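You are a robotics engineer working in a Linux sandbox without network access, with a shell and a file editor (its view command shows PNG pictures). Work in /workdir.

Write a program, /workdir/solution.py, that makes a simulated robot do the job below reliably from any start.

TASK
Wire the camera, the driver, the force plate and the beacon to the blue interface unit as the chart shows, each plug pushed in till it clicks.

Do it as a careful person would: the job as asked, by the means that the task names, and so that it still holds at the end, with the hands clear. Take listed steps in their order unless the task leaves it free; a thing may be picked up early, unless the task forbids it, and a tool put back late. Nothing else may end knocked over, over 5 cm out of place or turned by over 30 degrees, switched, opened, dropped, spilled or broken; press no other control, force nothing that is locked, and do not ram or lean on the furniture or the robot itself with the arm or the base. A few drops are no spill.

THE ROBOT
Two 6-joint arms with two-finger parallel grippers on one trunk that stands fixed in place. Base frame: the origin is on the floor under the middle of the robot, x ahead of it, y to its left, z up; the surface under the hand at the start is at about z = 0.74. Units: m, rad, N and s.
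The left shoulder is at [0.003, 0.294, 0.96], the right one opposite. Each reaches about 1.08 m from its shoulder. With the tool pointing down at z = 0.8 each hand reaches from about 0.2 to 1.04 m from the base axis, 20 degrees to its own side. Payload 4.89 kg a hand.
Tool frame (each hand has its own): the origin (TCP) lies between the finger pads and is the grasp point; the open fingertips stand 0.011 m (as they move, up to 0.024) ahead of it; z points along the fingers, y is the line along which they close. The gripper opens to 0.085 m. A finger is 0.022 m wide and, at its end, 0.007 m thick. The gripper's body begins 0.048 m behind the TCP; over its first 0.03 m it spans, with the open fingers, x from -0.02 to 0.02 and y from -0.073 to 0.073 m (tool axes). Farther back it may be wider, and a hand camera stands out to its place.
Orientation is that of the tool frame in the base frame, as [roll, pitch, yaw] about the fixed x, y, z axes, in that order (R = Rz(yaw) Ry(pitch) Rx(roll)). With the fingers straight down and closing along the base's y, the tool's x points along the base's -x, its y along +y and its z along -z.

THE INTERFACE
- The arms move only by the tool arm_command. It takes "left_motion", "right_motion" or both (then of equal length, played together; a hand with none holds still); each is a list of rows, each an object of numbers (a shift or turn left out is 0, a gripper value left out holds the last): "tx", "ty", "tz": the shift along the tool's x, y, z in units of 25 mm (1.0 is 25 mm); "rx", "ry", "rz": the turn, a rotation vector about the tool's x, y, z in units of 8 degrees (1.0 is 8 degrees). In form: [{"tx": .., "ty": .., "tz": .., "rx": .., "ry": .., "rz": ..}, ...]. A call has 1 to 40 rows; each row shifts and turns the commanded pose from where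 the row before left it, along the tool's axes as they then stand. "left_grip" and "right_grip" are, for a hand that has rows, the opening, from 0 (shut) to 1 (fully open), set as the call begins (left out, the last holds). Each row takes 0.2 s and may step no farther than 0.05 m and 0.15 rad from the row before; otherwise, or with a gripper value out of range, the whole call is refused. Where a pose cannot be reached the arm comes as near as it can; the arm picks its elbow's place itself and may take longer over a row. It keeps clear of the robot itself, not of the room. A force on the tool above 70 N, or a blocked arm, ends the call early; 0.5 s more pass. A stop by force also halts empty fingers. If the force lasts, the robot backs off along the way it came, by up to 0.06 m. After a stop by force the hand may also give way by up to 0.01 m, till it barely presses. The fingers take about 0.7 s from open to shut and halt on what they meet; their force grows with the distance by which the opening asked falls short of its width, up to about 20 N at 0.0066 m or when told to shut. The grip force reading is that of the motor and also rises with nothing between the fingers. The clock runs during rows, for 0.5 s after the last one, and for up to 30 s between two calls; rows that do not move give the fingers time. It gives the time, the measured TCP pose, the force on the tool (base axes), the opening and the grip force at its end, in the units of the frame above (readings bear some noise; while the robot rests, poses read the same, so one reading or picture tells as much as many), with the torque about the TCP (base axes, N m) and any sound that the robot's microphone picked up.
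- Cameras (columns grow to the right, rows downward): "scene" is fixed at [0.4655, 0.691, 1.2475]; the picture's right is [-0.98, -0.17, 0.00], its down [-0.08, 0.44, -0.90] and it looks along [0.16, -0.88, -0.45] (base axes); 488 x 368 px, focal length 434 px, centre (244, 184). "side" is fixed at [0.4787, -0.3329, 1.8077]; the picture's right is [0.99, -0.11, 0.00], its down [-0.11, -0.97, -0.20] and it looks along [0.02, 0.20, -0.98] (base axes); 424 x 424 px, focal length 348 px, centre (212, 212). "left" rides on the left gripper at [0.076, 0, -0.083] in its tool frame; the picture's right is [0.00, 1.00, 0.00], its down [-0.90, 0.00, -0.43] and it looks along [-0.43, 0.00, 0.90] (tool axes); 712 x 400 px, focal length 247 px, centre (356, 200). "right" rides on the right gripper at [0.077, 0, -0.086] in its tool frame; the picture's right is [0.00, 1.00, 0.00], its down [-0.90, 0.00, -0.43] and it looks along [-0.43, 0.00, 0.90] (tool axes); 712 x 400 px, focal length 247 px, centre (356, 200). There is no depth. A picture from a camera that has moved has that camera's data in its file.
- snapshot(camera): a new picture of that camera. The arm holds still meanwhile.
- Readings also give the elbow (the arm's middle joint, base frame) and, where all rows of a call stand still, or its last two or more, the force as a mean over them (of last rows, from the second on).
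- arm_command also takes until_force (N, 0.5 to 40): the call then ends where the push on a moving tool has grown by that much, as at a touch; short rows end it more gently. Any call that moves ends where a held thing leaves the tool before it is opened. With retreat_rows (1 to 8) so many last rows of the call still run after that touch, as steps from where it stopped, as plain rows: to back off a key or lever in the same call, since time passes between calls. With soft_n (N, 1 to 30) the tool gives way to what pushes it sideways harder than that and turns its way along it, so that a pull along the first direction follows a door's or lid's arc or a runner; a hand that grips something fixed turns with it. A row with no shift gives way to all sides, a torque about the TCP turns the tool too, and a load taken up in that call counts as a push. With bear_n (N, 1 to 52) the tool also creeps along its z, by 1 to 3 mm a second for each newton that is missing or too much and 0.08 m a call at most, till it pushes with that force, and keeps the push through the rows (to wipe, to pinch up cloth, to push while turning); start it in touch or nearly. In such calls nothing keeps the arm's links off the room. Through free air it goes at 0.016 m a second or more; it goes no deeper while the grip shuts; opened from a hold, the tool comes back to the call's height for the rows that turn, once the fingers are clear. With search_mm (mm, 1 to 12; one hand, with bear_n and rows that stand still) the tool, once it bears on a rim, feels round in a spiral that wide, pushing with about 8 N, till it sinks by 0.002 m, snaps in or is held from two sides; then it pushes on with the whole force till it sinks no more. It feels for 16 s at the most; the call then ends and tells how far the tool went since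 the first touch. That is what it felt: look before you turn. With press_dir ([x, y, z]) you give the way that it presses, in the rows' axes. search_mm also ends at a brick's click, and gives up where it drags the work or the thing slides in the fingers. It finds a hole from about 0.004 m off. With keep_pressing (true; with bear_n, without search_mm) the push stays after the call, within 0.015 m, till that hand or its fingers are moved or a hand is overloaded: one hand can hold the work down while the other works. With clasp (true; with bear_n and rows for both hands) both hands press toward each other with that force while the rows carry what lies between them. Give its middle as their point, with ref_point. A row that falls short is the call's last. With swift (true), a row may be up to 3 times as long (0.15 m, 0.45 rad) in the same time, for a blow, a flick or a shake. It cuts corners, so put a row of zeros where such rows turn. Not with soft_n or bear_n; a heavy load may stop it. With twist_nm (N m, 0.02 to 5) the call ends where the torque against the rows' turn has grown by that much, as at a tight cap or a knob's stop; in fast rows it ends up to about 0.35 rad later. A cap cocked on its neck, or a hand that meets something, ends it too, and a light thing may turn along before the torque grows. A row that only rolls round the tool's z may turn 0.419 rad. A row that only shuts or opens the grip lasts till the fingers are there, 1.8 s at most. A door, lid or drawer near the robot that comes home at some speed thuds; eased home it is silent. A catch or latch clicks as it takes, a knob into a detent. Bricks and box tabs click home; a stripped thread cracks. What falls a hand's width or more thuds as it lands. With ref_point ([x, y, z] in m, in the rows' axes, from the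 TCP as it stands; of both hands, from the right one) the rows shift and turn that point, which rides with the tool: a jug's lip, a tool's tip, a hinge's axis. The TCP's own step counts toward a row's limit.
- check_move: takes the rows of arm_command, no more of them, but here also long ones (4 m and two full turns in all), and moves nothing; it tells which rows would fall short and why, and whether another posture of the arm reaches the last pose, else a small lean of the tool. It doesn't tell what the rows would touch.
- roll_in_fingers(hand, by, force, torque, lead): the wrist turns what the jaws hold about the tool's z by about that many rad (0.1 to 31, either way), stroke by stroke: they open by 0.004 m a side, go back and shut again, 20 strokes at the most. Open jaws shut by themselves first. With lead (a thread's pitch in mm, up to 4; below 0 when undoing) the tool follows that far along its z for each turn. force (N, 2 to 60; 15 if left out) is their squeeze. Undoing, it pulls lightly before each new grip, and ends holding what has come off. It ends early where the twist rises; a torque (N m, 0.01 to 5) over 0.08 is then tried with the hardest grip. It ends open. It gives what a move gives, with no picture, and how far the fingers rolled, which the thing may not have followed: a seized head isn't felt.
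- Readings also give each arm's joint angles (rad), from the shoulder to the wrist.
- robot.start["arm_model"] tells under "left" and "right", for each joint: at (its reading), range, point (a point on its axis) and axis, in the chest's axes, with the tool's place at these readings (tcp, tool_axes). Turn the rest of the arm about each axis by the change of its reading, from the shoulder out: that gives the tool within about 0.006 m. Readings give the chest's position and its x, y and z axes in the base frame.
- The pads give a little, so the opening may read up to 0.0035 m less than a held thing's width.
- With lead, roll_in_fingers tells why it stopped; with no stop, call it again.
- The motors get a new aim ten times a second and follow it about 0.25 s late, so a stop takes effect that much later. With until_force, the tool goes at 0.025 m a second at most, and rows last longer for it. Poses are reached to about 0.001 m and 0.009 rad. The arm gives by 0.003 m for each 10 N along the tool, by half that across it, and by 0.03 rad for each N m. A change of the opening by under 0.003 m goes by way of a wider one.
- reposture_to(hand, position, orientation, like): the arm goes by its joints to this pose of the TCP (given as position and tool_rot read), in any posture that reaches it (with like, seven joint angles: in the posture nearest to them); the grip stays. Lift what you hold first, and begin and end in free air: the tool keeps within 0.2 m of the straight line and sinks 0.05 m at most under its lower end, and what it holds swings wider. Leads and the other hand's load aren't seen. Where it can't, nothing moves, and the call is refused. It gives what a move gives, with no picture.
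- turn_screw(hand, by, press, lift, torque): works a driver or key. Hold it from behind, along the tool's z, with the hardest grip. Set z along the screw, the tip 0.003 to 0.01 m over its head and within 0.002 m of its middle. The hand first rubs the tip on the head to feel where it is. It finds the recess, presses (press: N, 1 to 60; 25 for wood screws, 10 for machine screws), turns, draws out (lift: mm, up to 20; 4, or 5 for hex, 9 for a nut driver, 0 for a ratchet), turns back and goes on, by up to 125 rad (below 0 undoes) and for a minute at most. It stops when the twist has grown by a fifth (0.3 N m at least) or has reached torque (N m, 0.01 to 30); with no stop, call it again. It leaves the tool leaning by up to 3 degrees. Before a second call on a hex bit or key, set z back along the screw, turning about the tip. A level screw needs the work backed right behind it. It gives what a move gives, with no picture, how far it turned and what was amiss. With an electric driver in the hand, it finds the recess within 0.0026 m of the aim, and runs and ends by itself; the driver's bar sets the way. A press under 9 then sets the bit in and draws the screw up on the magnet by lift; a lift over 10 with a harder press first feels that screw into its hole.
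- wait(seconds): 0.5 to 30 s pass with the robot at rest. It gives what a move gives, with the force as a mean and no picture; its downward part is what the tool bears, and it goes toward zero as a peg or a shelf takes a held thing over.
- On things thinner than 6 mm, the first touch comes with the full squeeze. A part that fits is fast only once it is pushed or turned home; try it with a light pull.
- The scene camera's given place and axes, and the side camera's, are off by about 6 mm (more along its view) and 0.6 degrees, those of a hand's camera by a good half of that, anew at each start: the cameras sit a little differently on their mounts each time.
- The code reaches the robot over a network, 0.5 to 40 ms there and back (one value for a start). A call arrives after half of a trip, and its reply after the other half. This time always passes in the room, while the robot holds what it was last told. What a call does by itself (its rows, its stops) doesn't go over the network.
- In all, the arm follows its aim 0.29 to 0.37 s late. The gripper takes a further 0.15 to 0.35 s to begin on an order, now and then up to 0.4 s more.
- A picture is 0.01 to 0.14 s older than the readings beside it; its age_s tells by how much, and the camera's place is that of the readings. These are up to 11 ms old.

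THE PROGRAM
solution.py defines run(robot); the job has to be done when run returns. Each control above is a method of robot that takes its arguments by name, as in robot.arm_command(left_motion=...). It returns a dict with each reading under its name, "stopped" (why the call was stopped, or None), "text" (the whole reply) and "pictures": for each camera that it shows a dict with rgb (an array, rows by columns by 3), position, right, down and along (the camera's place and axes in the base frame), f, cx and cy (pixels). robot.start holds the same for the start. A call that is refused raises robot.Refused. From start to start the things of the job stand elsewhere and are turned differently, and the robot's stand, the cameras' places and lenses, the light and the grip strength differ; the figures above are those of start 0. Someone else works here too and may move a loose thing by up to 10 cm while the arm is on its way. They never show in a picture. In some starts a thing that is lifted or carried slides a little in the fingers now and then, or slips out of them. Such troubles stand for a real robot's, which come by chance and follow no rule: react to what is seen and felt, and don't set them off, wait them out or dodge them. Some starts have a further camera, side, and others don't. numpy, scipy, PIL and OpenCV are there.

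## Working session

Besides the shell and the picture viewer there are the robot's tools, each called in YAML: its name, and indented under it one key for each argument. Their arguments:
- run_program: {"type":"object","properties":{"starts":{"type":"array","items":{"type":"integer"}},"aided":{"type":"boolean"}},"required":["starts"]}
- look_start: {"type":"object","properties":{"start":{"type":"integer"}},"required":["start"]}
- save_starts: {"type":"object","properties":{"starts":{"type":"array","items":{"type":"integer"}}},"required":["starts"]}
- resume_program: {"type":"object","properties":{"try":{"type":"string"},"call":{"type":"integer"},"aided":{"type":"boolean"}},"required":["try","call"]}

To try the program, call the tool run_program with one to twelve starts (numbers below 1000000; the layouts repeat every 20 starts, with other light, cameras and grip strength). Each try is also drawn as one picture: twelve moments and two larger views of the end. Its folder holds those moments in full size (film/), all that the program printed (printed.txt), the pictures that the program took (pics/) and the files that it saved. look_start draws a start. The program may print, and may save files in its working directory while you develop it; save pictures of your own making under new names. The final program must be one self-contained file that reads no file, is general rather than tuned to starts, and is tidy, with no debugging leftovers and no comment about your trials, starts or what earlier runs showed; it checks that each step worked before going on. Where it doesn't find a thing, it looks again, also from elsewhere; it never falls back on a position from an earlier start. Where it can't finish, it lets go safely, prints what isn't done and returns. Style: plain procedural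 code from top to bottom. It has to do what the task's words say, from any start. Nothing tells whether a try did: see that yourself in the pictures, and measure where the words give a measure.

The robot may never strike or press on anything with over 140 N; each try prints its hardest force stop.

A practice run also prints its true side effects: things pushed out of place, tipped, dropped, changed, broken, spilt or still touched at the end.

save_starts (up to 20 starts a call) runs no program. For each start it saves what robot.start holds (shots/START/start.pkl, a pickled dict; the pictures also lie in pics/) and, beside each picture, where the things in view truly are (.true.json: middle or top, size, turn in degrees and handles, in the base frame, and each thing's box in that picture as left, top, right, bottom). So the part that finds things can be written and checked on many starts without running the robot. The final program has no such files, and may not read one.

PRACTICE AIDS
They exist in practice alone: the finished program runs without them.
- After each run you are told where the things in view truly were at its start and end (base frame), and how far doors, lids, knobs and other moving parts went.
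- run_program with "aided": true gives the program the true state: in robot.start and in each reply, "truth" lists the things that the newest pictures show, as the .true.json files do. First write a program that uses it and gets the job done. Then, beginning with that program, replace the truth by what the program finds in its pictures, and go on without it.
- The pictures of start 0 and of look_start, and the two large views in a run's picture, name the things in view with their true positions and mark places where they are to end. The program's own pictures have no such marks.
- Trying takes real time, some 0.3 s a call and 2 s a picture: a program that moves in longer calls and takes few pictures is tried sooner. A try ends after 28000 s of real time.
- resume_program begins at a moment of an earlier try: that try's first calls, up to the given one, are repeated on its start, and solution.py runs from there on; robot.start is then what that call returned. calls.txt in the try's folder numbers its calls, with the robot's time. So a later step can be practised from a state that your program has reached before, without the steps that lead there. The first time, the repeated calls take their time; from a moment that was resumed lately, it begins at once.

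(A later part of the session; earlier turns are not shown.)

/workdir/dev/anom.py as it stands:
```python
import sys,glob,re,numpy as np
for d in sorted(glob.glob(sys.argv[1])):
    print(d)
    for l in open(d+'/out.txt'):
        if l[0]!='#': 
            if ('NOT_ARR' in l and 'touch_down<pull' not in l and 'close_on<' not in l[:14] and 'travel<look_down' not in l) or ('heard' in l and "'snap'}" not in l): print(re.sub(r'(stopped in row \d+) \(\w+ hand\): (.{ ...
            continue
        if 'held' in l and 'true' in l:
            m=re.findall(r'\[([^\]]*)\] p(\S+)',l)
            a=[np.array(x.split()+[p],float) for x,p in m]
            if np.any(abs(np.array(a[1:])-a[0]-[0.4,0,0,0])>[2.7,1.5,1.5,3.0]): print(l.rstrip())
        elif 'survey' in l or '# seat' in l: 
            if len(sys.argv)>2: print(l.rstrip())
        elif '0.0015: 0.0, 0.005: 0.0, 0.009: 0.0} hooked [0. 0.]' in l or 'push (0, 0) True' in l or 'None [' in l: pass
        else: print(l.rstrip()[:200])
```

```bash
cd /workdir && python3 dev/anom.py 'runs/015*' | head -120; wc -l src/*.py; ls runs | tail -20
```

```text
runs/015_start60
runs/015_start61
#     black staged 27 held [-2.   0.  18.4] p8.0 y0.0 seen [-2.1 -0.  18.2] p7.5 y0.0 true [-2.1 -0.3 18.7] p4.0 y-0.1 w 0.0199
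#    crossed orange 0.0 view 53
# SEAT green driver 58 (-1.6, 0.8)
runs/015_start62
#     black staged 27 held [-2.2  0.  18.6] p7.9 y0.0 seen [99 0 0] p0 NONE true [-2.3  0.2 18.2] p6.2 y-0.4 w 0.02
move_plug<lay_down l [516.6 224.7 766. ] e [0.5 0.7 0.3] [0.1 0.1 0.2] NOT_ARRIVED stopped in row 5 the force on the tool changed by as much F [ 0.  -0.9  0. ] w 0.02 29. 
#    LAID DOWN
# SEAT black camera 30 None
set_grip<close_on r [ 454.5 -160.   768. ] e [-0.6 -0.  -0.8] [-0.  -0.1  0.2] NOT_ARRIVED stopped in row 5 the held thing left the tool; the comman F [ 0.  -0.2 -0.2] w  
runs/015_start63
#    crossed green 0.016 view 37
#    crossed orange 0.0 view 53
# SEAT green 3 59 (-1.6, 0.79)
runs/015_start64
runs/015_start65
#     white staged 43 held [-2.6  0.  18.3] p7.8 y0.0 seen [-1.7 -0.  18.2] p8.0 y-0.0 true [ 0.2 -0.1 16.7] p12.9 y-0.8 w 0.0154
# white 4 push (0, 0) False
#     white staged 44 held [-2.6  0.  18.3] p7.8 y0.0 seen [-1.4 -0.  18.1] p7.8 y-0.0 true [ 0.5 -0.3 17.1] p10.8 y-0.2 w 0.0154
# white 4 push (0, 0.0015) False
#     white staged 45 held [-2.6  0.  18.3] p7.8 y0.0 seen [-1.2 -0.  18.1] p7.7 y-0.0 true [ 0.4 -0.2 16.5] p10.8 y0.0 w 0.0154
# white 4 push (0, 0.003) False
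#     white staged 46 held [-2.6  0.  18.3] p7.8 y0.0 seen [-1.2 -0.  18.1] p7.8 y-0.0 true [ 1.3 -0.4 16.8] p10.8 y-0.1 w 0.0154
# white 4 push (0, -0.0015) False
#     white staged 47 held [-2.6  0.  18.3] p7.8 y0.0 seen [-1.4 -0.  18.1] p7.7 y-0.0 true [ 0.2 -0.  17. ] p10.8 y-0.0 w 0.0154
# white 4 push (0, -0.003) False
#     white staged 48 held [-2.6  0.  18.3] p7.8 y0.0 seen [-1.6 -0.  18.1] p7.7 y-0.0 true [ 0.3 -0.5 16.5] p9.8 y-0.0 w 0.0154
# white 4 push (0.0015, 0) False
#     white staged 49 held [-2.6  0.  18.3] p7.8 y0.0 seen [-0.9 -0.  18. ] p7.7 y-0.0 true [ 0.8 -0.4 17.1] p9.8 y-0.0 w 0.0154
# white 4 push (-0.0015, 0) False
#    LAID DOWN
# SEAT white 4 52 None
# white PICK hindered 57 ([-36.0, 9.0], -30, 0.94)
#    pull 58 [[-89.0, 16.0], [-134.0, -14.0]]
pull_clear<wire_lead r [ 647.5 -135.   775.7] e [44.9 29.  -0. ] [ -0.3   0.1 -18.8] NOT_ARRIVED stopped in row 3 the force on the tool changed by as much F [ 1.5  0.4 -0 
# white PICK hindered 59 ([-33.0, 19.0], -43, 0.7)
# white PICK hindered 61 ([-33.0, 19.0], -42, 0.73)
# white PICK hindered 63 ([-33.0, 19.0], -43, 0.7) insist
# white PICK hindered 65 ([-32.0, 19.0], -42, 0.7) insist
# white PICK hindered 67 ([-33.0, 19.0], -42, 0.71) insist
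# white PICK hindered 69 ([-32.0, 19.0], -42, 0.7) insist
# white PICK hindered 71 ([-32.0, 19.0], -41, 0.71) insist
# white PICK hindered 73 ([-32.0, 19.0], -42, 0.7) insist
# white PICK hindered 75 ([-33.0, 19.0], -41, 0.7) insist
#    crossed orange 0.0 view 82
# SEAT white 4 92 None
# white PICK hindered 95 ([-32.0, 19.0], -42, 0.71)
# white PICK hindered 97 ([-32.0, 19.0], -42, 0.72)
# white PICK hindered 99 ([-32.0, 19.0], -42, 0.72)
# white PICK hindered 101 ([-32.0, 19.0], -41, 0.65) insist
# white PICK hindered 103 ([-32.0, 19.0], -41, 0.69) insist
# white PICK hindered 105 ([-32.0, 19.0], -42, 0.69) insist
# white PICK hindered 107 ([-32.0, 18.0], -43, 0.73) insist
# white PICK hindered 109 ([-32.0, 19.0], -41, 0.7) insist
# white PICK hindered 111 ([-32.0, 19.0], -42, 0.72) insist
# white PICK hindered 113 ([-32.0, 19.0], -42, 0.71) insist
# white PICK hindered 115 ([-32.0, 19.0], -41, 0.7) insist
# white PICK hindered 117 ([-32.0, 19.0], -42, 0.72) insist
# SEAT white 4 126 None
# white PICK hindered 129 ([-32.0, 18.0], -41, 0.73)
# white PICK hindered 131 ([-32.0, 19.0], -40, 0.7)
# white PICK hindered 133 ([-33.0, 19.0], -41, 0.68)
# white PICK hindered 135 ([-33.0, 19.0], -41, 0.71) insist
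# white PICK hindered 137 ([-32.0, 19.0], -41, 0.7) insist
# white PICK hindered 139 ([-32.0, 19.0], -41, 0.71) insist
# white PICK hindered 141 ([-32.0, 19.0], -41, 0.66) insist
# white PICK hindered 143 ([-32.0, 19.0], -40, 0.67) insist
# white PICK hindered 145 ([-32.0, 19.0], -41, 0.72) insist
# white PICK hindered 147 ([-32.0, 19.0], -42, 0.72) insist
# white PICK hindered 149 ([-33.0, 19.0], -42, 0.68) insist
# white PICK hindered 151 ([-32.0, 19.0], -42, 0.71) insist
# SEAT white 4 160 None
runs/015_start66
#    crossed green 0.0 view 33
set_grip<close_on l [522.3 -89.7 768.4] e [-0.9 -0.9  0.6] [ 0.1  0.1 -0.1] NOT_ARRIVED stopped in row 6 the held thing left the tool; the comman F [-0.5  0.1  1.6] w 0.0 
#    crossed white 0.0 view 45
#    lean
#    lean
runs/015_start67
#     black staged 31 held [-1.3  0.  17.9] p8.1 y0.0 seen [-0.6 -0.  17.8] p3.9 y0.0 true [-0.8  0.2 19. ] p0.2 y0.1 w 0.0196
# green PICK hindered 33 ([-19.0, 186.0], -52, 0.96)
#    pull 34 [[-68.0, 245.0], [-116.0, 271.0]]
# SEAT white force plate 63 (1.8, 0.87)
runs/015_start68
runs/015_start69
#     black staged 31 held [-2.3  0.  18. ] p8.0 y0.0 seen [99 0 0] p0 NONE true [-1.2  0.1 21.9] p-6.8 y-0.1 w 0.0198
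move_plug<lay_down l [617.2 204.5 765.9] e [-0.3 -0.6  6.9] [ 0.2 -0.2  0.2] NOT_ARRIVED stopped in row 5 the force on the tool changed by as much F [ 0.1 -0.6  0.6] w 0. 
#    LAID DOWN
# SEAT black camera 34 None
# SEAT white force plate 67 (2.0, 0.9)
runs/015_start70
#    crossed green 0.0 view 33
#     green staged 39 held [-1.9  0.  17.2] p8.0 y0.0 seen [-5.4 -0.  17.7] p8.1 y0.0 true [-6.3  0.1 18.5] p8.0 y-0.1 w 0.0189
#    crossed orange 0.0 view 53
runs/015_start71
#    crossed green None view 33
# green PICK hindered 33 ([-112.0, 103.0], -29, 0.94)
#    pull 34 [[-168.0, 135.0], [-216.0, 161.0]]
#    crossed green 0.0 view 40
#     green staged 42 held [-1.6 -0.  17.8] p8.4 y0.0 seen [99 0 0] p0 NONE true [-17.7   0.2  20.3] p7.4 y0.7 w 0.0188
#    LAID DOWN
# SEAT green driver 45 None
   48 src/p0_head.py
  171 src/p1_motion.py
  186 src/p2_rig.py
   59 src/p3_chart.py
  242 src/p4_plugs.py
  202 src/p5_pick.py
  176 src/p6_insert.py
   56 src/p8_begin.py
 1140 total
013_start27
013_start31
013_start45
013_start47
013_start51
014_start25
014_start45
014_start51
015_start60
015_start61
015_start62
015_start63
015_start64
015_start65
015_start66
015_start67
015_start68
015_start69
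015_start70
015_start71
```

```bash
cd /workdir && cat src/p0_head.py src/p1_motion.py src/p5_pick.py
```

```text
"""Wire the camera, the driver, the force plate and the beacon to the interface unit."""
import itertools

import cv2
import numpy as np
from scipy.optimize import least_squares
from scipy.spatial.transform import Rotation

# The leads in the order of the job. Sizes are width, height and length in m. "along" is about where
# the device's socket is looked for, to the left of the unit's middle; "top" is the device's height;
# "glare" is by how many pixels a plug of that shade looks too large from close by.
LEADS = {
    "black": dict(device="camera", along=0.345, top=0.14, glare=-0.45,
                  round=False, body=(0.020, 0.015), tip=(0.0120, 0.0045, 0.009)),
    "green": dict(device="driver", along=0.235, top=0.09, glare=-0.5,
                  round=False, body=(0.019, 0.016), tip=(0.0117, 0.0080, 0.013)),
    "white": dict(device="force plate", along=-0.235, top=0.09, glare=0.4,
                  round=True, body=(0.016, 0.016), tip=(0.0063, 0.0063, 0.030)),
    "orange": dict(device="beacon", along=-0.345, top=0.14, glare=0.0,
                   round=True, body=(0.015, 0.015), tip=(0.0055, 0.0055, 0.010)),
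}
BODY_LENGTH = 0.032
SLEEVE_LENGTH = 0.010
CABLE_LENGTH = 0.37
CABLE_STEP = 0.002
PORT_FITS = {1: "black", 2: "black", 3: "green", 4: "white", 5: "white", 6: "orange"}
PORT_PITCH = 0.047
UNIT_WIDTH = 0.295
SOCKET_HEIGHT = 0.040
ROUGH_TABLE_Z = 0.74

SIDE = {"left": 1.0, "right": -1.0}
SHOULDER_ASIDE = 0.294
EASY_REACH = 0.88
FULL_OPENING = 0.085
PINCH_OPENING = 0.018
PULL_LENGTH = 0.055
FINGER_REACH = 0.0238
FINGER_WIDTH = 0.022
GRASP_TILT = np.radians(8)
CRUISE_HEIGHT = 0.17
CARRY_HEIGHT = 0.065
UP = np.array([0.0, 0.0, 1.0])
# The pushes tried at a socket: how far to aim to the left and up, and whether to believe that the plug has tipped.
PUSHES = (((0, 0), True), ((0, 0.0015), False), ((0, 0.003), True), ((0, -0.0015), False), ((0, -0.003), True),
          ((0.0015, 0), False), ((-0.0015, 0), False))


# ---------------------------------------------------------------- moving

def turned(yaw, pitch=0.0, roll=0.0):
    """Axes whose x heads along yaw and rises by pitch, rolled about the heading."""
    return Rotation.from_euler("ZXY", [yaw, roll, -pitch]).as_matrix()


def tool_axes(yaw, tilt, roll=0.0):
    """Tool axes with the fingers down, tilted toward the heading, and the camera behind them."""
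    return turned(yaw, tilt, roll) @ np.diag([-1.0, 1.0, -1.0])


def wrap(angle):
    return (angle + np.pi) % (2 * np.pi) - np.pi


def compose(outer, inner):
    return outer[0] + outer[1] @ inner[0], outer[1] @ inner[1]


def inverse(pose):
    return -pose[1].T @ pose[0], pose[1].T


def tool_pose(job, hand):
    reading = job["reading"]
    return (np.array(reading[hand + "_position"], float),
            Rotation.from_euler("xyz", reading[hand + "_tool_rot"]).as_matrix())


def tool_force(job, hand):
    reading = job["reading"]
    return np.array(reading.get(hand + "_mean force", reading[hand + "_wrist_force"]), float)


def grip_width(job, hand):
    return job["reading"][hand + "_gripper_width"]


def rows_between(start, goal, shares):
    """Rows that pass the given shares (0 to 1) of the straight way between two poses."""
    turn = Rotation.from_matrix(start[1].T @ goal[1]).as_rotvec()
    rows = []
    for before, after in zip(shares, shares[1:]):
        axes = start[1] @ Rotation.from_rotvec(turn * before).as_matrix()
        step = np.r_[axes.T @ (goal[0] - start[0]) / 0.025, np.degrees(turn) / 8] * (after - before)
        rows.append(dict(zip(("tx", "ty", "tz", "rx", "ry", "rz"), step.tolist())))
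    return rows


def move(job, hand, position, axes, opening=None, pace=1.0, rest=0, **options):
    """Ease the tool straight to a pose. Tells whether it went all the way."""
    start, goal = job["aim"][hand], (np.array(position, float), axes)
    turn = Rotation.from_matrix(start[1].T @ axes)
    span = max(np.linalg.norm(goal[0] - start[0]) / 0.048, turn.magnitude() / 0.14) / pace
    count = int(np.ceil(1.9 * span + 1.5 * np.sqrt(span) + 0.9))
    if count + rest > 40:
        halfway = start[1] @ Rotation.from_rotvec(turn.as_rotvec() / 2).as_matrix()
        return (move(job, hand, (start[0] + goal[0]) / 2, halfway, opening, pace, **options)
                and move(job, hand, position, axes, None, pace, rest, **options))
    t = np.linspace(0, 1, count + 1)
    options[hand + "_motion"] = rows_between(start, goal, t ** 3 * (10 - 15 * t + 6 * t * t)) + [{}] * rest
    if opening is not None:
        options[hand + "_grip"] = float(np.clip(opening / FULL_OPENING, 0, 1))
    job["reading"] = reading = job["robot"].arm_command(**options)
    job["snaps"] += "snap" in str(reading.get("heard"))
    arrived = not reading["stopped"] and np.linalg.norm(tool_pose(job, hand)[0] - goal[0]) < 0.015
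    arrived = arrived and not any("out of reach" in key for key in reading)
    job["aim"][hand] = goal if arrived else tool_pose(job, hand)
    return arrived


def settle(job, hand, position, axes, tolerance=0.0007):
    """Go to a pose in free air and trim away what the readings show to be left."""
    if not move(job, hand, position, axes, pace=0.5):
        return False
    for _ in range(4):
        at, now = tool_pose(job, hand)
        askew = Rotation.from_matrix(now.T @ axes).magnitude() > 0.01
        if np.abs(at - position).max() < tolerance and not askew:
            break
        job["aim"][hand] = (position + np.clip(0.7 * (at - position), -0.002, 0.002), now if askew else axes)
        move(job, hand, position, axes, pace=0.3)
    return np.linalg.norm(tool_pose(job, hand)[0] - position) < 0.003


def set_grip(job, hand, opening):
    move(job, hand, *job["aim"][hand], opening, rest=5)
    return grip_width(job, hand)


def let_go(job, hand):
    """Open the fingers a little and draw them up."""
    set_grip(job, hand, min(grip_width(job, hand) + 0.010, 0.032))
    at, axes = job["aim"][hand]
    move(job, hand, at - 0.035 * axes[:, 2], axes, pace=0.5)


def travel(job, hand, position, axes, opening=None):
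    """Bring the empty hand to a pose over the top of everything on the table."""
    position = np.array(position, float)
    at, now = job["aim"][hand]
    cruise = job["origin"][2] + CRUISE_HEIGHT
    if at[2] < cruise - 0.005:
        move(job, hand, [at[0], at[1], cruise], now)
    arrived = move(job, hand, [position[0], position[1], max(position[2], cruise)], axes, opening)
    return arrived and (position[2] >= cruise or move(job, hand, position, axes))


def park(job, hand):
    position = np.array([0.50, -0.12 + 0.56 * SIDE[hand], ROUGH_TABLE_Z + 0.32])
    if np.linalg.norm(job["aim"][hand][0] - position) > 0.02:
        travel(job, hand, position, tool_axes(0, 0))


def make_room(job, hand):
    park(job, "right" if hand == "left" else "left")


# ---------------------------------------------------------------- pictures

def corrected(picture, mount):
    """A picture with its camera's pose put right by a shift and a turn on the mount."""
    u, _, vt = np.linalg.svd(np.stack([picture["right"], picture["down"], picture["along"]], axis=1))
    axes = u @ vt
    return dict(picture, place=picture["position"] + axes @ mount[:3],
                axes=axes @ Rotation.from_rotvec(mount[3:]).as_matrix())


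def look(job, hand):
    picture = job["robot"].snapshot(camera=hand)["pictures"][hand]
    picture = dict(picture, hand=hand, tool=tool_pose(job, hand), rgb=np.asarray(picture["rgb"], np.float32))
    return corrected(picture, job["mount"][hand])


def project(view, points):
    local = (np.asarray(points) - view["place"]) @ view["axes"]
    depth = np.maximum(local[..., 2:], 1e-3)
    return view["f"] * local[..., :2] / depth + [view["cx"] - 0.5, view["cy"] - 0.5]


def on_level(view, pixels, z):
    """Where the rays through the pixels meet the height z."""
    flat = (np.asarray(pixels, float) - [view["cx"] - 0.5, view["cy"] - 0.5]) / view["f"]
    rays = np.concatenate([flat, np.ones_like(flat[..., :1])], axis=-1) @ view["axes"].T
    return view["place"] + rays * (z - view["place"][2]) / np.minimum(rays[..., 2:], -1e-3)


def in_picture(view, pixels, margin=0):
    height, width = view["rgb"].shape[:2]
    return np.all((pixels >= margin) & (pixels <= [width - 1 - margin, height - 1 - margin]), axis=-1)


def sample(image, pixels, how=cv2.INTER_LINEAR):
    """The image's values at a two-dimensional array of pixels."""
    return cv2.remap(image, np.clip(pixels, -9, 9999).astype(np.float32), None, how, borderMode=cv2.BORDER_REPLICATE)


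def rig_point(job, ahead, along, height):
    """A point given from the foot of the unit's front: into the unit, to the left, and up."""
    return job["origin"] + turned(job["yaw"]) @ np.array([ahead, along, height])


def look_at(job, hand, target, distance, yaw, tilt, roll=0.0, direct=False):
    """Take a picture with the target in its middle; the angles are in degrees."""
    axes = tool_axes(job["yaw"] + np.radians(yaw), np.radians(tilt), np.radians(roll))
    place, along = job["camera"][hand]
    (move if direct else travel)(job, hand, target - axes @ (place + along * distance), axes, FULL_OPENING)
    return look(job, hand)


# ---------------------------------------------------------------- picking a plug up

def survey(job, colour, count, along):
    """Look down from one place after another till so many loose plugs of a colour are found."""
    plugs = []
    for ahead, shift in ((-0.05, 0), (0.02, 0), (-0.05, 0.13), (-0.05, -0.13), (-0.13, 0), (-0.03, 0.26), (-0.03, -0.26)):
        target = rig_point(job, ahead, along + shift, 0)
        hand = choose_hand(job, colour, [target])
        view = add_tints(job, look_at(job, hand, target, 0.36, 0, 0))
        plugs = distinct(plugs + lying_plugs(job, view, colour))
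        if len(plugs) >= count and plugs[count - 1]["score"] > 0.6:
            break
    return plugs[:count]


def choose_hand(job, colour, places):
    """The hand on the lead's side, unless only the other reaches the places with ease. Parks the idle hand."""
    reach = {hand: max(np.hypot(place[0], place[1] - side * SHOULDER_ASIDE) for place in places)
             for hand, side in SIDE.items()}
    hand = near_hand(colour) if reach[near_hand(colour)] < EASY_REACH else min(reach, key=reach.get)
    make_room(job, hand)
    return hand


def hand_fits(job, tool, opening):
    """Tells whether fingers, knuckles, palm and camera keep clear of the rig at a pose and above it."""
    gap = opening / 2
    layers = ((0, 0.024, 0.011, gap + 0.008), (0, 0.0, 0.012, gap + 0.014), (0, -0.015, 0.02, gap + 0.024),
              (0, -0.028, 0.018, gap + 0.033), (0, -0.045, 0.018, 0.6 * gap + 0.048), (0, -0.062, 0.025, 0.068),
              (0, -0.078, 0.042, 0.07), (0.08, -0.06, 0.03, 0.035))
    points = [(x + u * half_x, v * half_y, z) for x, z, half_x, half_y in layers
              for u in np.linspace(-1, 1, 5) for v in np.linspace(-1, 1, 9)]
    local = in_rig(job, tool[0] + np.array(points) @ tool[1].T)[:, None]
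    boxes = rig_boxes(job)
    return not np.all((local > boxes[:, 0] - [0.003, 0.003, 1]) & (local < boxes[:, 1] + 0.003), axis=2).any()


def fingers_at(job, place, axes, clearance):
    """The tool's pose with the fingertips so far above a place on the table."""
    return np.r_[place[:2], job["origin"][2] + clearance] - FINGER_REACH * axes[:, 2], axes


def other_leads(colour):
    return [other for other in LEADS if other != colour]


def leads_beside(view, place, yaw, ahead, aside, colours=tuple(LEADS)):
    """Where leads are seen in two mirrored patches left and right of a place: side by aside by ahead, per mm."""
    x, y = np.meshgrid(np.arange(*ahead, 0.001), np.arange(*aside, 0.001))
    patches = []
    for side in (1, -1):
        pixels = project(view, np.stack([x, side * y, np.zeros_like(x)], axis=-1) @ turned(yaw).T + place)
        tint = np.max([sample(view["tints"][colour], pixels) for colour in colours], axis=0)
        patches.append((tint > 0.6) & in_the_open(view, pixels))
    return np.array(patches)


def touch_down(job, hand, place, axes, clearance):
    """Lower the fingers till they are so far above the table or meet something. Gives their height."""
    if not move(job, hand, *fingers_at(job, place, axes, clearance), until_force=5):
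        clearance = (tool_pose(job, hand)[0] + FINGER_REACH * axes[:, 2] - job["origin"])[2] + 0.001
    settle(job, hand, *fingers_at(job, place, axes, clearance), tolerance=0.001)
    return clearance


def stays_slack(job, colour, pose, used):
    """Tells whether a cable that leaves a pose backward, with a length used up, still reaches its seated end."""
    tail = pose[0] - 0.03 * pose[1][:, 0]
    return all(np.linalg.norm(tail - home_pose(job, socket, 0.056)[0]) < CABLE_LENGTH - used - 0.09
               for socket, seated in job["clicked"].items() if seated == colour)


def plan_pull(job, plug, wanted):
    """Where to pinch a plug's cable, about so far behind it, and where to draw it: two places, each with tool axes."""
    path, view, colour = trace_cable(job, plug), plug["view"], plug["colour"]
    rated = []
    for index, turn in itertools.product(range(6, len(path) - 3, 3), (0, -0.35, 0.35, -0.7, 0.7, -1.05, 1.05)):
        pinch, way, used = path[index], path[index - 3] - path[index + 3], index * CABLE_STEP
        yaw = np.arctan2(way[1], way[0])
        facing = job["yaw"] + wrap(2 * (yaw - job["yaw"])) / 2
        goal = pinch - PULL_LENGTH * turned(yaw + turn)[:, 0]
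        pull = (pinch, tool_axes(facing, 0)), (goal, tool_axes(facing + turn / 2, 0))
        if in_rig(job, goal)[0] > -0.3 and all(hand_fits(job, fingers_at(job, *end, 0), PINCH_OPENING) for end in pull):
            cost = abs(used - wanted) + 0.03 * abs(turn) - 0.08 * np.cos(yaw + turn - job["yaw"])
            cost += 2 * leads_beside(view, pinch, yaw, (-0.016, 0.016), (0.006, 0.021)).mean()
            cost += 0.6 * leads_beside(view, goal, yaw + turn, (-0.015, PULL_LENGTH), (0, 0.016), other_leads(colour)).mean()
            cost += 0.1 * (not stays_slack(job, colour, (goal, turned(yaw + turn / 2)), used))
            rated.append((cost, pull))
    return min(rated, key=lambda pair: pair[0])[1] if rated else None


def seen_again(job, view, plug):
    """The plug as a new view shows it, or None if it no longer lies there."""
    for found in lying_plugs(job, view, plug["colour"]):
        turn = wrap(heading(found["pose"]) - heading(plug["pose"]))
        if np.linalg.norm(found["pose"][0] - plug["pose"][0]) < 0.012 and abs(turn) < 0.3:
            return found
    return None


def pull_clear(job, hand, plug, tries):
    """Pinch the cable behind a plug that cannot be grasped as it lies, and draw the plug toward the open table."""
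    plug = seen_again(job, look_down_on(job, hand, plug["cable"][15]), plug)
    pull = plug and plan_pull(job, plug, 0.02 + 0.02 * (tries % 3))
    if not pull:
        return
    pinch, goal = pull
    travel(job, hand, *fingers_at(job, *pinch, 0.03), PINCH_OPENING)
    if touch_down(job, hand, *pinch, -0.003) < 0.009 and 0.002 < set_grip(job, hand, 0.001) < 0.0075:
        move(job, hand, *fingers_at(job, *pinch, 0.012), pace=0.3)
        if not move(job, hand, *fingers_at(job, *goal, 0.012), until_force=4):
            at, axes = job["aim"][hand]
            goal = at + 0.3 * (pinch[0] - goal[0]), axes
        move(job, hand, *fingers_at(job, *goal, 0.005), pace=0.3)
    let_go(job, hand)


def grasp_axes(job, plug, opening):
    """Tool axes for grasping a lying plug, or None. At a round plug the hand may lean away from the rig."""
    for lean in (0, -0.17, 0.17) if LEADS[plug["colour"]]["round"] else (0,):
        axes = tool_axes(heading(plug["pose"]), GRASP_TILT, lean)
        if hand_fits(job, fingers_at(job, plug["pose"][0], axes, 0.003), opening):
            return axes
    return None


def plan_landing(plug):
    """Tells whether a cable may lie across a plug, and how far behind it the fingers find room (None for nowhere)."""
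    lead, view, others = LEADS[plug["colour"]], plug["view"], other_leads(plug["colour"])
    top, yaw, edge = plug["pose"][0] + 0.009 * UP, heading(plug["pose"]), lead["body"][0] / 2
    reach = (-0.07, BODY_LENGTH / 2 + lead["tip"][2] + 0.008)
    ahead = np.arange(*reach, 0.001)
    sides = leads_beside(view, top, yaw, reach, (edge + 0.002, edge + 0.011)).sum(axis=1) > 2
    above, near = (leads_beside(view, top, yaw, reach, (0, aside), others).sum(axis=(0, 1)) > 3
                   for aside in (0.004, edge + 0.006))
    on_plug, on_tip = ahead > -0.018, ahead > BODY_LENGTH / 2 - 0.002
    if not (above[on_plug & ~on_tip].any() or sides[:, on_plug].any(axis=1).all()):
        return sides[:, ahead > 0].sum() > 3, 0.0
    taken = ahead[(above | near) & ~on_tip | sides.any(axis=0)]
    return True, next((back for back in np.arange(0, 0.055, 0.002) if abs(taken + back).min() > 0.016), None)


def cable_caught(job, hand, colour, held):
    """Tells whether another lead lies between the fingers on top of the held plug."""
    view = look_at_leads(job, hand)
    view["tints"]["white"] = np.maximum(view["tints"]["white"], view["tints"]["black"])  # the fingers shade it
    centre, axes = compose(view["tool"], held)
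    x, y = np.meshgrid(np.arange(-0.014, 0.010, 0.001), np.linspace(-0.36, 0.36, 13) * LEADS[colour]["body"][0])
    top = centre + np.stack([x, y, np.full_like(x, 0.007)], axis=-1) @ axes.T
    return overlaid(view, colour, project(view, top)).mean() > 0.05


def close_on(job, hand, place, axes, width, opening):
    """Take a plug lightly, press it flat on the table, then grip hard. Tells whether the fingers hold it alone."""
    for clearance in (0.0045 + 0.01 * abs(axes[2, 1]), 0.0065):
        if touch_down(job, hand, place, axes, clearance) > 0.008:
            break
        if set_grip(job, hand, width - 0.001) < width + 0.0015:
            move(job, hand, *fingers_at(job, place, axes, -0.001), until_force=9, rest=2)
            if abs(set_grip(job, hand, 0) - width) < 0.0015:
                return True
        set_grip(job, hand, opening)
    move(job, hand, *fingers_at(job, place, axes, 0.055))
    return False


def pick_up(job, hand, plug, insist):
    """Take a lying plug by its body. Gives its pose in the tool's axes, or "moved" or "hindered"."""
    lead = LEADS[plug["colour"]]
    opening = lead["body"][0] + 0.009
    axes = grasp_axes(job, plug, opening)
    if axes is None:
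        return "hindered"
    travel(job, hand, *fingers_at(job, plug["pose"][0], axes, 0.08), opening)
    plug = seen_again(job, look_at_leads(job, hand), plug)
    if plug is None:
        return "moved"
    centre, forward = plug["pose"][0], plug["pose"][1][:, 0]
    place, axes = centre - 0.0015 * forward, grasp_axes(job, plug, opening)
    crossed, back = plan_landing(plug)
    if axes is None or (back is None and not insist):
        return "hindered"
    landing = place - (back or 0.0) * forward
    retreat = landing - crossed * (lead["tip"][2] + 0.016) * forward
    if not hand_fits(job, fingers_at(job, retreat, axes, 0.003), opening):
        return "hindered"
    move(job, hand, *fingers_at(job, landing, axes, 0.028))
    if back and touch_down(job, hand, landing, axes, 0.006) < 0.0075:
        move(job, hand, *fingers_at(job, place, axes, 0.006), until_force=4)
    if not close_on(job, hand, place, axes, lead["body"][0], opening):
        return "hindered"
    at, axes = tool_pose(job, hand)
    held = (axes.T @ (centre - at) * [1, 0, 1], tool_axes(0, np.arcsin(-axes[2, 0])).T)
    move(job, hand, at + 0.003 * UP, axes, rest=2)
    if crossed:
        move(job, hand, at + 0.003 * UP + retreat - place, axes, until_force=5)
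    if cable_caught(job, hand, plug["colour"], held):
        let_go(job, hand)
        return "hindered"
    return held
```

```bash
cd /workdir && cat src/p6_insert.py src/p8_begin.py
```

```text
# ---------------------------------------------------------------- plugging in

def move_plug(job, hand, held, pose, **options):
    return move(job, hand, *compose(pose, inverse(held)), **options)


def holding(job, hand, colour):
    return abs(grip_width(job, hand) - LEADS[colour]["body"][0]) < 0.003


def see_held(job, hand, colour, held, may_tip):
    """Fit the plug between the fingers, where it may have slid or tipped. Gives its pose in the tool's axes, or None."""
    view, lead = look_at_leads(job, hand), LEADS[colour]
    expected = compose(view["tool"], held)

    def fit(guess, slide, dip):
        return fit_plug(view, colour, guess, [slide, 0.001, 0.0003, 0, dip, 0],
                        lambda points, pixels: abs(points[:, 1]) < 0.4 * lead["body"][0], lead["glare"])

    guesses = [shifted(expected, np.array([slide, 0, 0, 0, dip, 0]))
               for dip in (0, 0.14) for slide in (0, 0.005, -0.005, 0.010, 0.015)]
    pose, agreement = max((fit(guess, 0.006, 0.1) for guess in guesses), key=lambda result: result[1])
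    if not may_tip or Rotation.from_matrix(expected[1].T @ pose[1]).magnitude() < 0.06:
        pose, agreement = fit((pose[0], expected[1]), 0.002, 0.015)
    centre, axes = compose(inverse(view["tool"]), pose)
    usable = agreement > 0.4 and -0.015 < centre[0] < 0.003 and 0.05 < axes[2, 0] < 0.45
    return (centre * [1, 0, 1], axes) if usable else None


def bring_before(job, hand, colour, held, socket):
    """Carry the plug to a place before its socket. Tells whether it got there."""
    centre, axes = compose(job["aim"][hand], held)
    before = home_pose(job, socket, 0.075)
    height = job["origin"][2] + CARRY_HEIGHT
    return all(move_plug(job, hand, held, pose, pace=0.6) and holding(job, hand, colour)
               for pose in ((np.r_[centre[:2], height], axes), (np.r_[before[0][:2], height], before[1]), before))


def push_in(job, hand, colour, held, socket, offset):
    """Push the held plug into a socket in small steps, giving way sideways. Tells whether it clicked."""
    length = LEADS[colour]["tip"][2]
    home, axes = home_pose(job, socket)

    def step_to(aim):
        move_plug(job, hand, held, (home + axes @ aim, axes), rest=3)
        return (compose(tool_pose(job, hand), held)[0] - home) @ axes[:, 0]

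    aim = np.r_[-length - 0.003, offset]
    settle(job, hand, *compose((home + axes @ aim, axes), inverse(held)))
    step_to(aim)
    unloaded, snaps = tool_force(job, hand), job["snaps"]
    while aim[0] < 0.014 and job["snaps"] == snaps and holding(job, hand, colour):
        aim[0] += 0.004 if 0.006 - length < aim[0] < -0.008 else 0.002
        depth = length + step_to(aim)
        force = (tool_force(job, hand) - unloaded) @ axes
        if -force[0] > (9 if depth < 0.003 else 22):
            break
        aim[1:] += 0.0001 * force[1:] * (abs(force[1:]) > 2.5)
    clicked = job["snaps"] > snaps
    aim[0] = step_to(aim + [0.0015, 0, 0]) if clicked else -length - 0.006
    step_to(aim)
    return clicked


def lay_down(job, hand, plug, held, socket):
    """Put a held plug on a clear part of the table before its socket."""
    near, colour = home_pose(job, socket, 0.1)[0], plug["colour"]
    rated = []
    for ahead, shift in itertools.product(np.arange(-0.21, -0.1, 0.02), np.arange(-0.1, 0.11, 0.02)):
        pose = rig_point(job, ahead, np.clip(in_rig(job, near)[1] + shift, -0.38, 0.38), 0.008), turned(job["yaw"])
        crowd = leads_beside(plug["view"], pose[0], job["yaw"], (-0.03, 0.04), (0, 0.03), other_leads(colour)).mean()
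        rated.append((np.linalg.norm(pose[0] - near) + 4 * crowd + (not stays_slack(job, colour, pose, 0.01)), pose))
    goal = min(rated, key=lambda pair: pair[0])[1]
    centre, axes = compose(job["aim"][hand], held)
    height = job["origin"][2] + CARRY_HEIGHT
    move_plug(job, hand, held, (np.r_[centre[:2], height], axes))
    move_plug(job, hand, held, (np.r_[goal[0][:2], height], goal[1]), pace=0.6)
    move_plug(job, hand, held, goal, until_force=4)


def plug_in(job, hand, plug, held, socket):
    """Bring a held plug to its socket, push it home and let go. Tells whether it clicked."""
    colour = plug["colour"]
    clicked = False
    if bring_before(job, hand, colour, held, socket):
        for offset, may_tip in PUSHES:
            seen = holding(job, hand, colour) and see_held(job, hand, colour, held, may_tip)
            clicked = bool(seen) and push_in(job, hand, colour, seen, socket, offset)
            if clicked or not seen:
                break
            move_plug(job, hand, held, home_pose(job, socket, 0.075), pace=0.6)
    if clicked:
        job["clicked"][socket] = colour
    elif grip_width(job, hand) > 0.002:
        lay_down(job, hand, plug, held, socket)
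    let_go(job, hand)
    return clicked


def see_in_socket(job, hand, colour, socket):
    """Look down on a socket. Gives the plug that sits or hangs in it and how far it stands out, or None twice."""
    home, axes = home_pose(job, socket)
    for aside in (0, 0.04, -0.04):
        view = look_down_on(job, hand, home + aside * axes[:, 1])
        plug = max((fit_lying(job, view, colour, home_pose(job, socket, back))
                    for back in np.arange(0, LEADS[colour]["tip"][2], 0.006)), key=lambda fit: fit["likeness"])
        gap, off_centre, _ = (home - plug["pose"][0]) @ axes
        if plug["likeness"] > 0.35 and abs(off_centre) < 0.005:
            return plug, gap
    return None, None


def draw_out(job, hand, plug, socket):
    """Grasp a plug that hangs loose in a socket and draw it out. Gives its pose in the tool's axes, or None."""
    colour = plug["colour"]
    held = (np.array([-0.002, 0, FINGER_REACH - 0.005]), tool_axes(0, GRASP_TILT).T)
    at, axes = compose(plug["pose"], inverse(held))
    travel(job, hand, at - 0.035 * axes[:, 2], axes, LEADS[colour]["body"][0] + 0.009)
    if move(job, hand, at, axes, until_force=4):
        set_grip(job, hand, 0)
        if holding(job, hand, colour):
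            move_plug(job, hand, held, home_pose(job, socket, 0.045), until_force=30)
            return held
    let_go(job, hand)
    return None


def check_socket(job, colour, socket):
    """Tells whether a plug has clicked into a socket and still sits home. One that hangs loose is plugged in afresh."""
    clicked = job["clicked"].pop(socket, None)
    hand = choose_hand(job, colour, [socket_place(job, socket)])
    plug, gap = see_in_socket(job, hand, colour, socket)
    if plug and clicked and gap < 0.0025:
        job["clicked"][socket] = colour
        return True
    held = plug and draw_out(job, hand, plug, socket)
    if held:
        plug_in(job, hand, plug, held, socket)
    return False


def next_end(job, plugs, free):
    """Pair a loose plug with a free socket, so that the lead stays untwisted and clear of its other plug."""
    if len(plugs) == 1:
        return plugs[0], min(free, key=lambda socket: np.linalg.norm(socket_place(job, socket) - plugs[0]["pose"][0]))
    to_left = sum(plug["pose"][1][:, 1] for plug in plugs) + 0.5 * turned(job["yaw"])[:, 1]
    plugs = sorted(plugs, key=lambda plug: plug["pose"][0] @ to_left)
    costs = []
    for socket, other, side in zip(free, plugs[::-1], (1, -1)):
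        ahead, along, _ = in_rig(job, other["pose"][0])
        costs.append(abs(side * (along - job["sockets"][socket][1]) - 0.17) + 2 * max(ahead + 0.1, 0))
    return plugs[np.argmin(costs)], free[np.argmin(costs)]


def wire_lead(job, colour, port):
    """Plug both ends of a lead in, looking afresh before every try."""
    sockets = sorted((LEADS[colour]["device"], port), key=lambda socket: job["sockets"][socket][1])
    pulls = 0
    for _ in range(12):
        free = [socket for socket in sockets if socket not in job["clicked"]]
        plugs = free and survey(job, colour, len(free), np.mean([job["sockets"][socket][1] for socket in sockets]))
        if not plugs:
            break
        plug, socket = next_end(job, plugs, free)
        hand = choose_hand(job, colour, [plug["pose"][0], home_pose(job, socket, 0.03)[0]])
        held = pick_up(job, hand, plug, insist=pulls >= 3)
        if held == "hindered":
            pull_clear(job, hand, plug, pulls)
            pulls += 1
        elif held != "moved":
            if plug_in(job, hand, plug, held, socket):
                pulls = 0
            else:
                check_socket(job, colour, socket)


# ---------------------------------------------------------------- the job

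def new_job(robot):
    job = dict(robot=robot, reading=robot.start, origin=np.array([0.0, 0.0, ROUGH_TABLE_Z]), yaw=0.0,
               aim={}, camera={}, mount={}, sightings=[], clicked={}, snaps=0)
    job["sockets"] = {port: (0, (3.5 - port) * PORT_PITCH, SOCKET_HEIGHT) for port in PORT_FITS}
    job["sockets"].update({lead["device"]: (0, lead["along"], SOCKET_HEIGHT) for lead in LEADS.values()})
    for hand in SIDE:
        at, axes = job["aim"][hand] = tool_pose(job, hand)
        picture = robot.start["pictures"][hand]
        job["camera"][hand] = (axes.T @ (picture["position"] - at), axes.T @ picture["along"])
        job["mount"][hand] = np.zeros(6)
    return job


def wire_all(job):
    """Wire every lead as the chart shows and check all plugs. Gives a list of what is not done."""
    missing = measure_rig(job)
    if missing:
        return [f"nothing is wired, as {missing} could not be found"]
    ports = read_chart(job)
    if not ports:
        return ["nothing is wired, as the chart could not be read"]
    ends = [(colour, socket) for colour, port in ports.items() for socket in (LEADS[colour]["device"], port)]
    for _ in range(3):
        for colour, port in ports.items():
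            wire_lead(job, colour, port)
        if all([check_socket(job, colour, socket) for colour, socket in ends]):
            break
    return [f"the {colour} lead is not plugged into {'port' if socket in PORT_FITS else 'the'} {socket}"
            for colour, socket in ends if socket not in job["clicked"]]


def clear_hand(job, hand):
    """Set down whatever a hand may still hold, and take the hand away from the work."""
    at, axes = job["aim"][hand] = tool_pose(job, hand)
    height = at[2] - job["origin"][2]
    if height < CRUISE_HEIGHT - 0.01:
        if 0.002 < grip_width(job, hand) < 0.022:
            move(job, hand, at - (height - FINGER_REACH - 0.004) * UP, axes, until_force=4)
        let_go(job, hand)
    park(job, hand)


def run(robot):
    job = new_job(robot)
    try:
        undone = wire_all(job)
    except robot.Refused as refusal:
        undone = [f"a move was refused ({refusal}); plugs are only in {list(job['clicked'])}"]
    for hand in SIDE:
        clear_hand(job, hand)
    if undone:
        print("Not done: " + "; ".join(undone) + ".")
    else:
        print("All four leads are wired as the chart shows; each plug clicked and sits home.")
```

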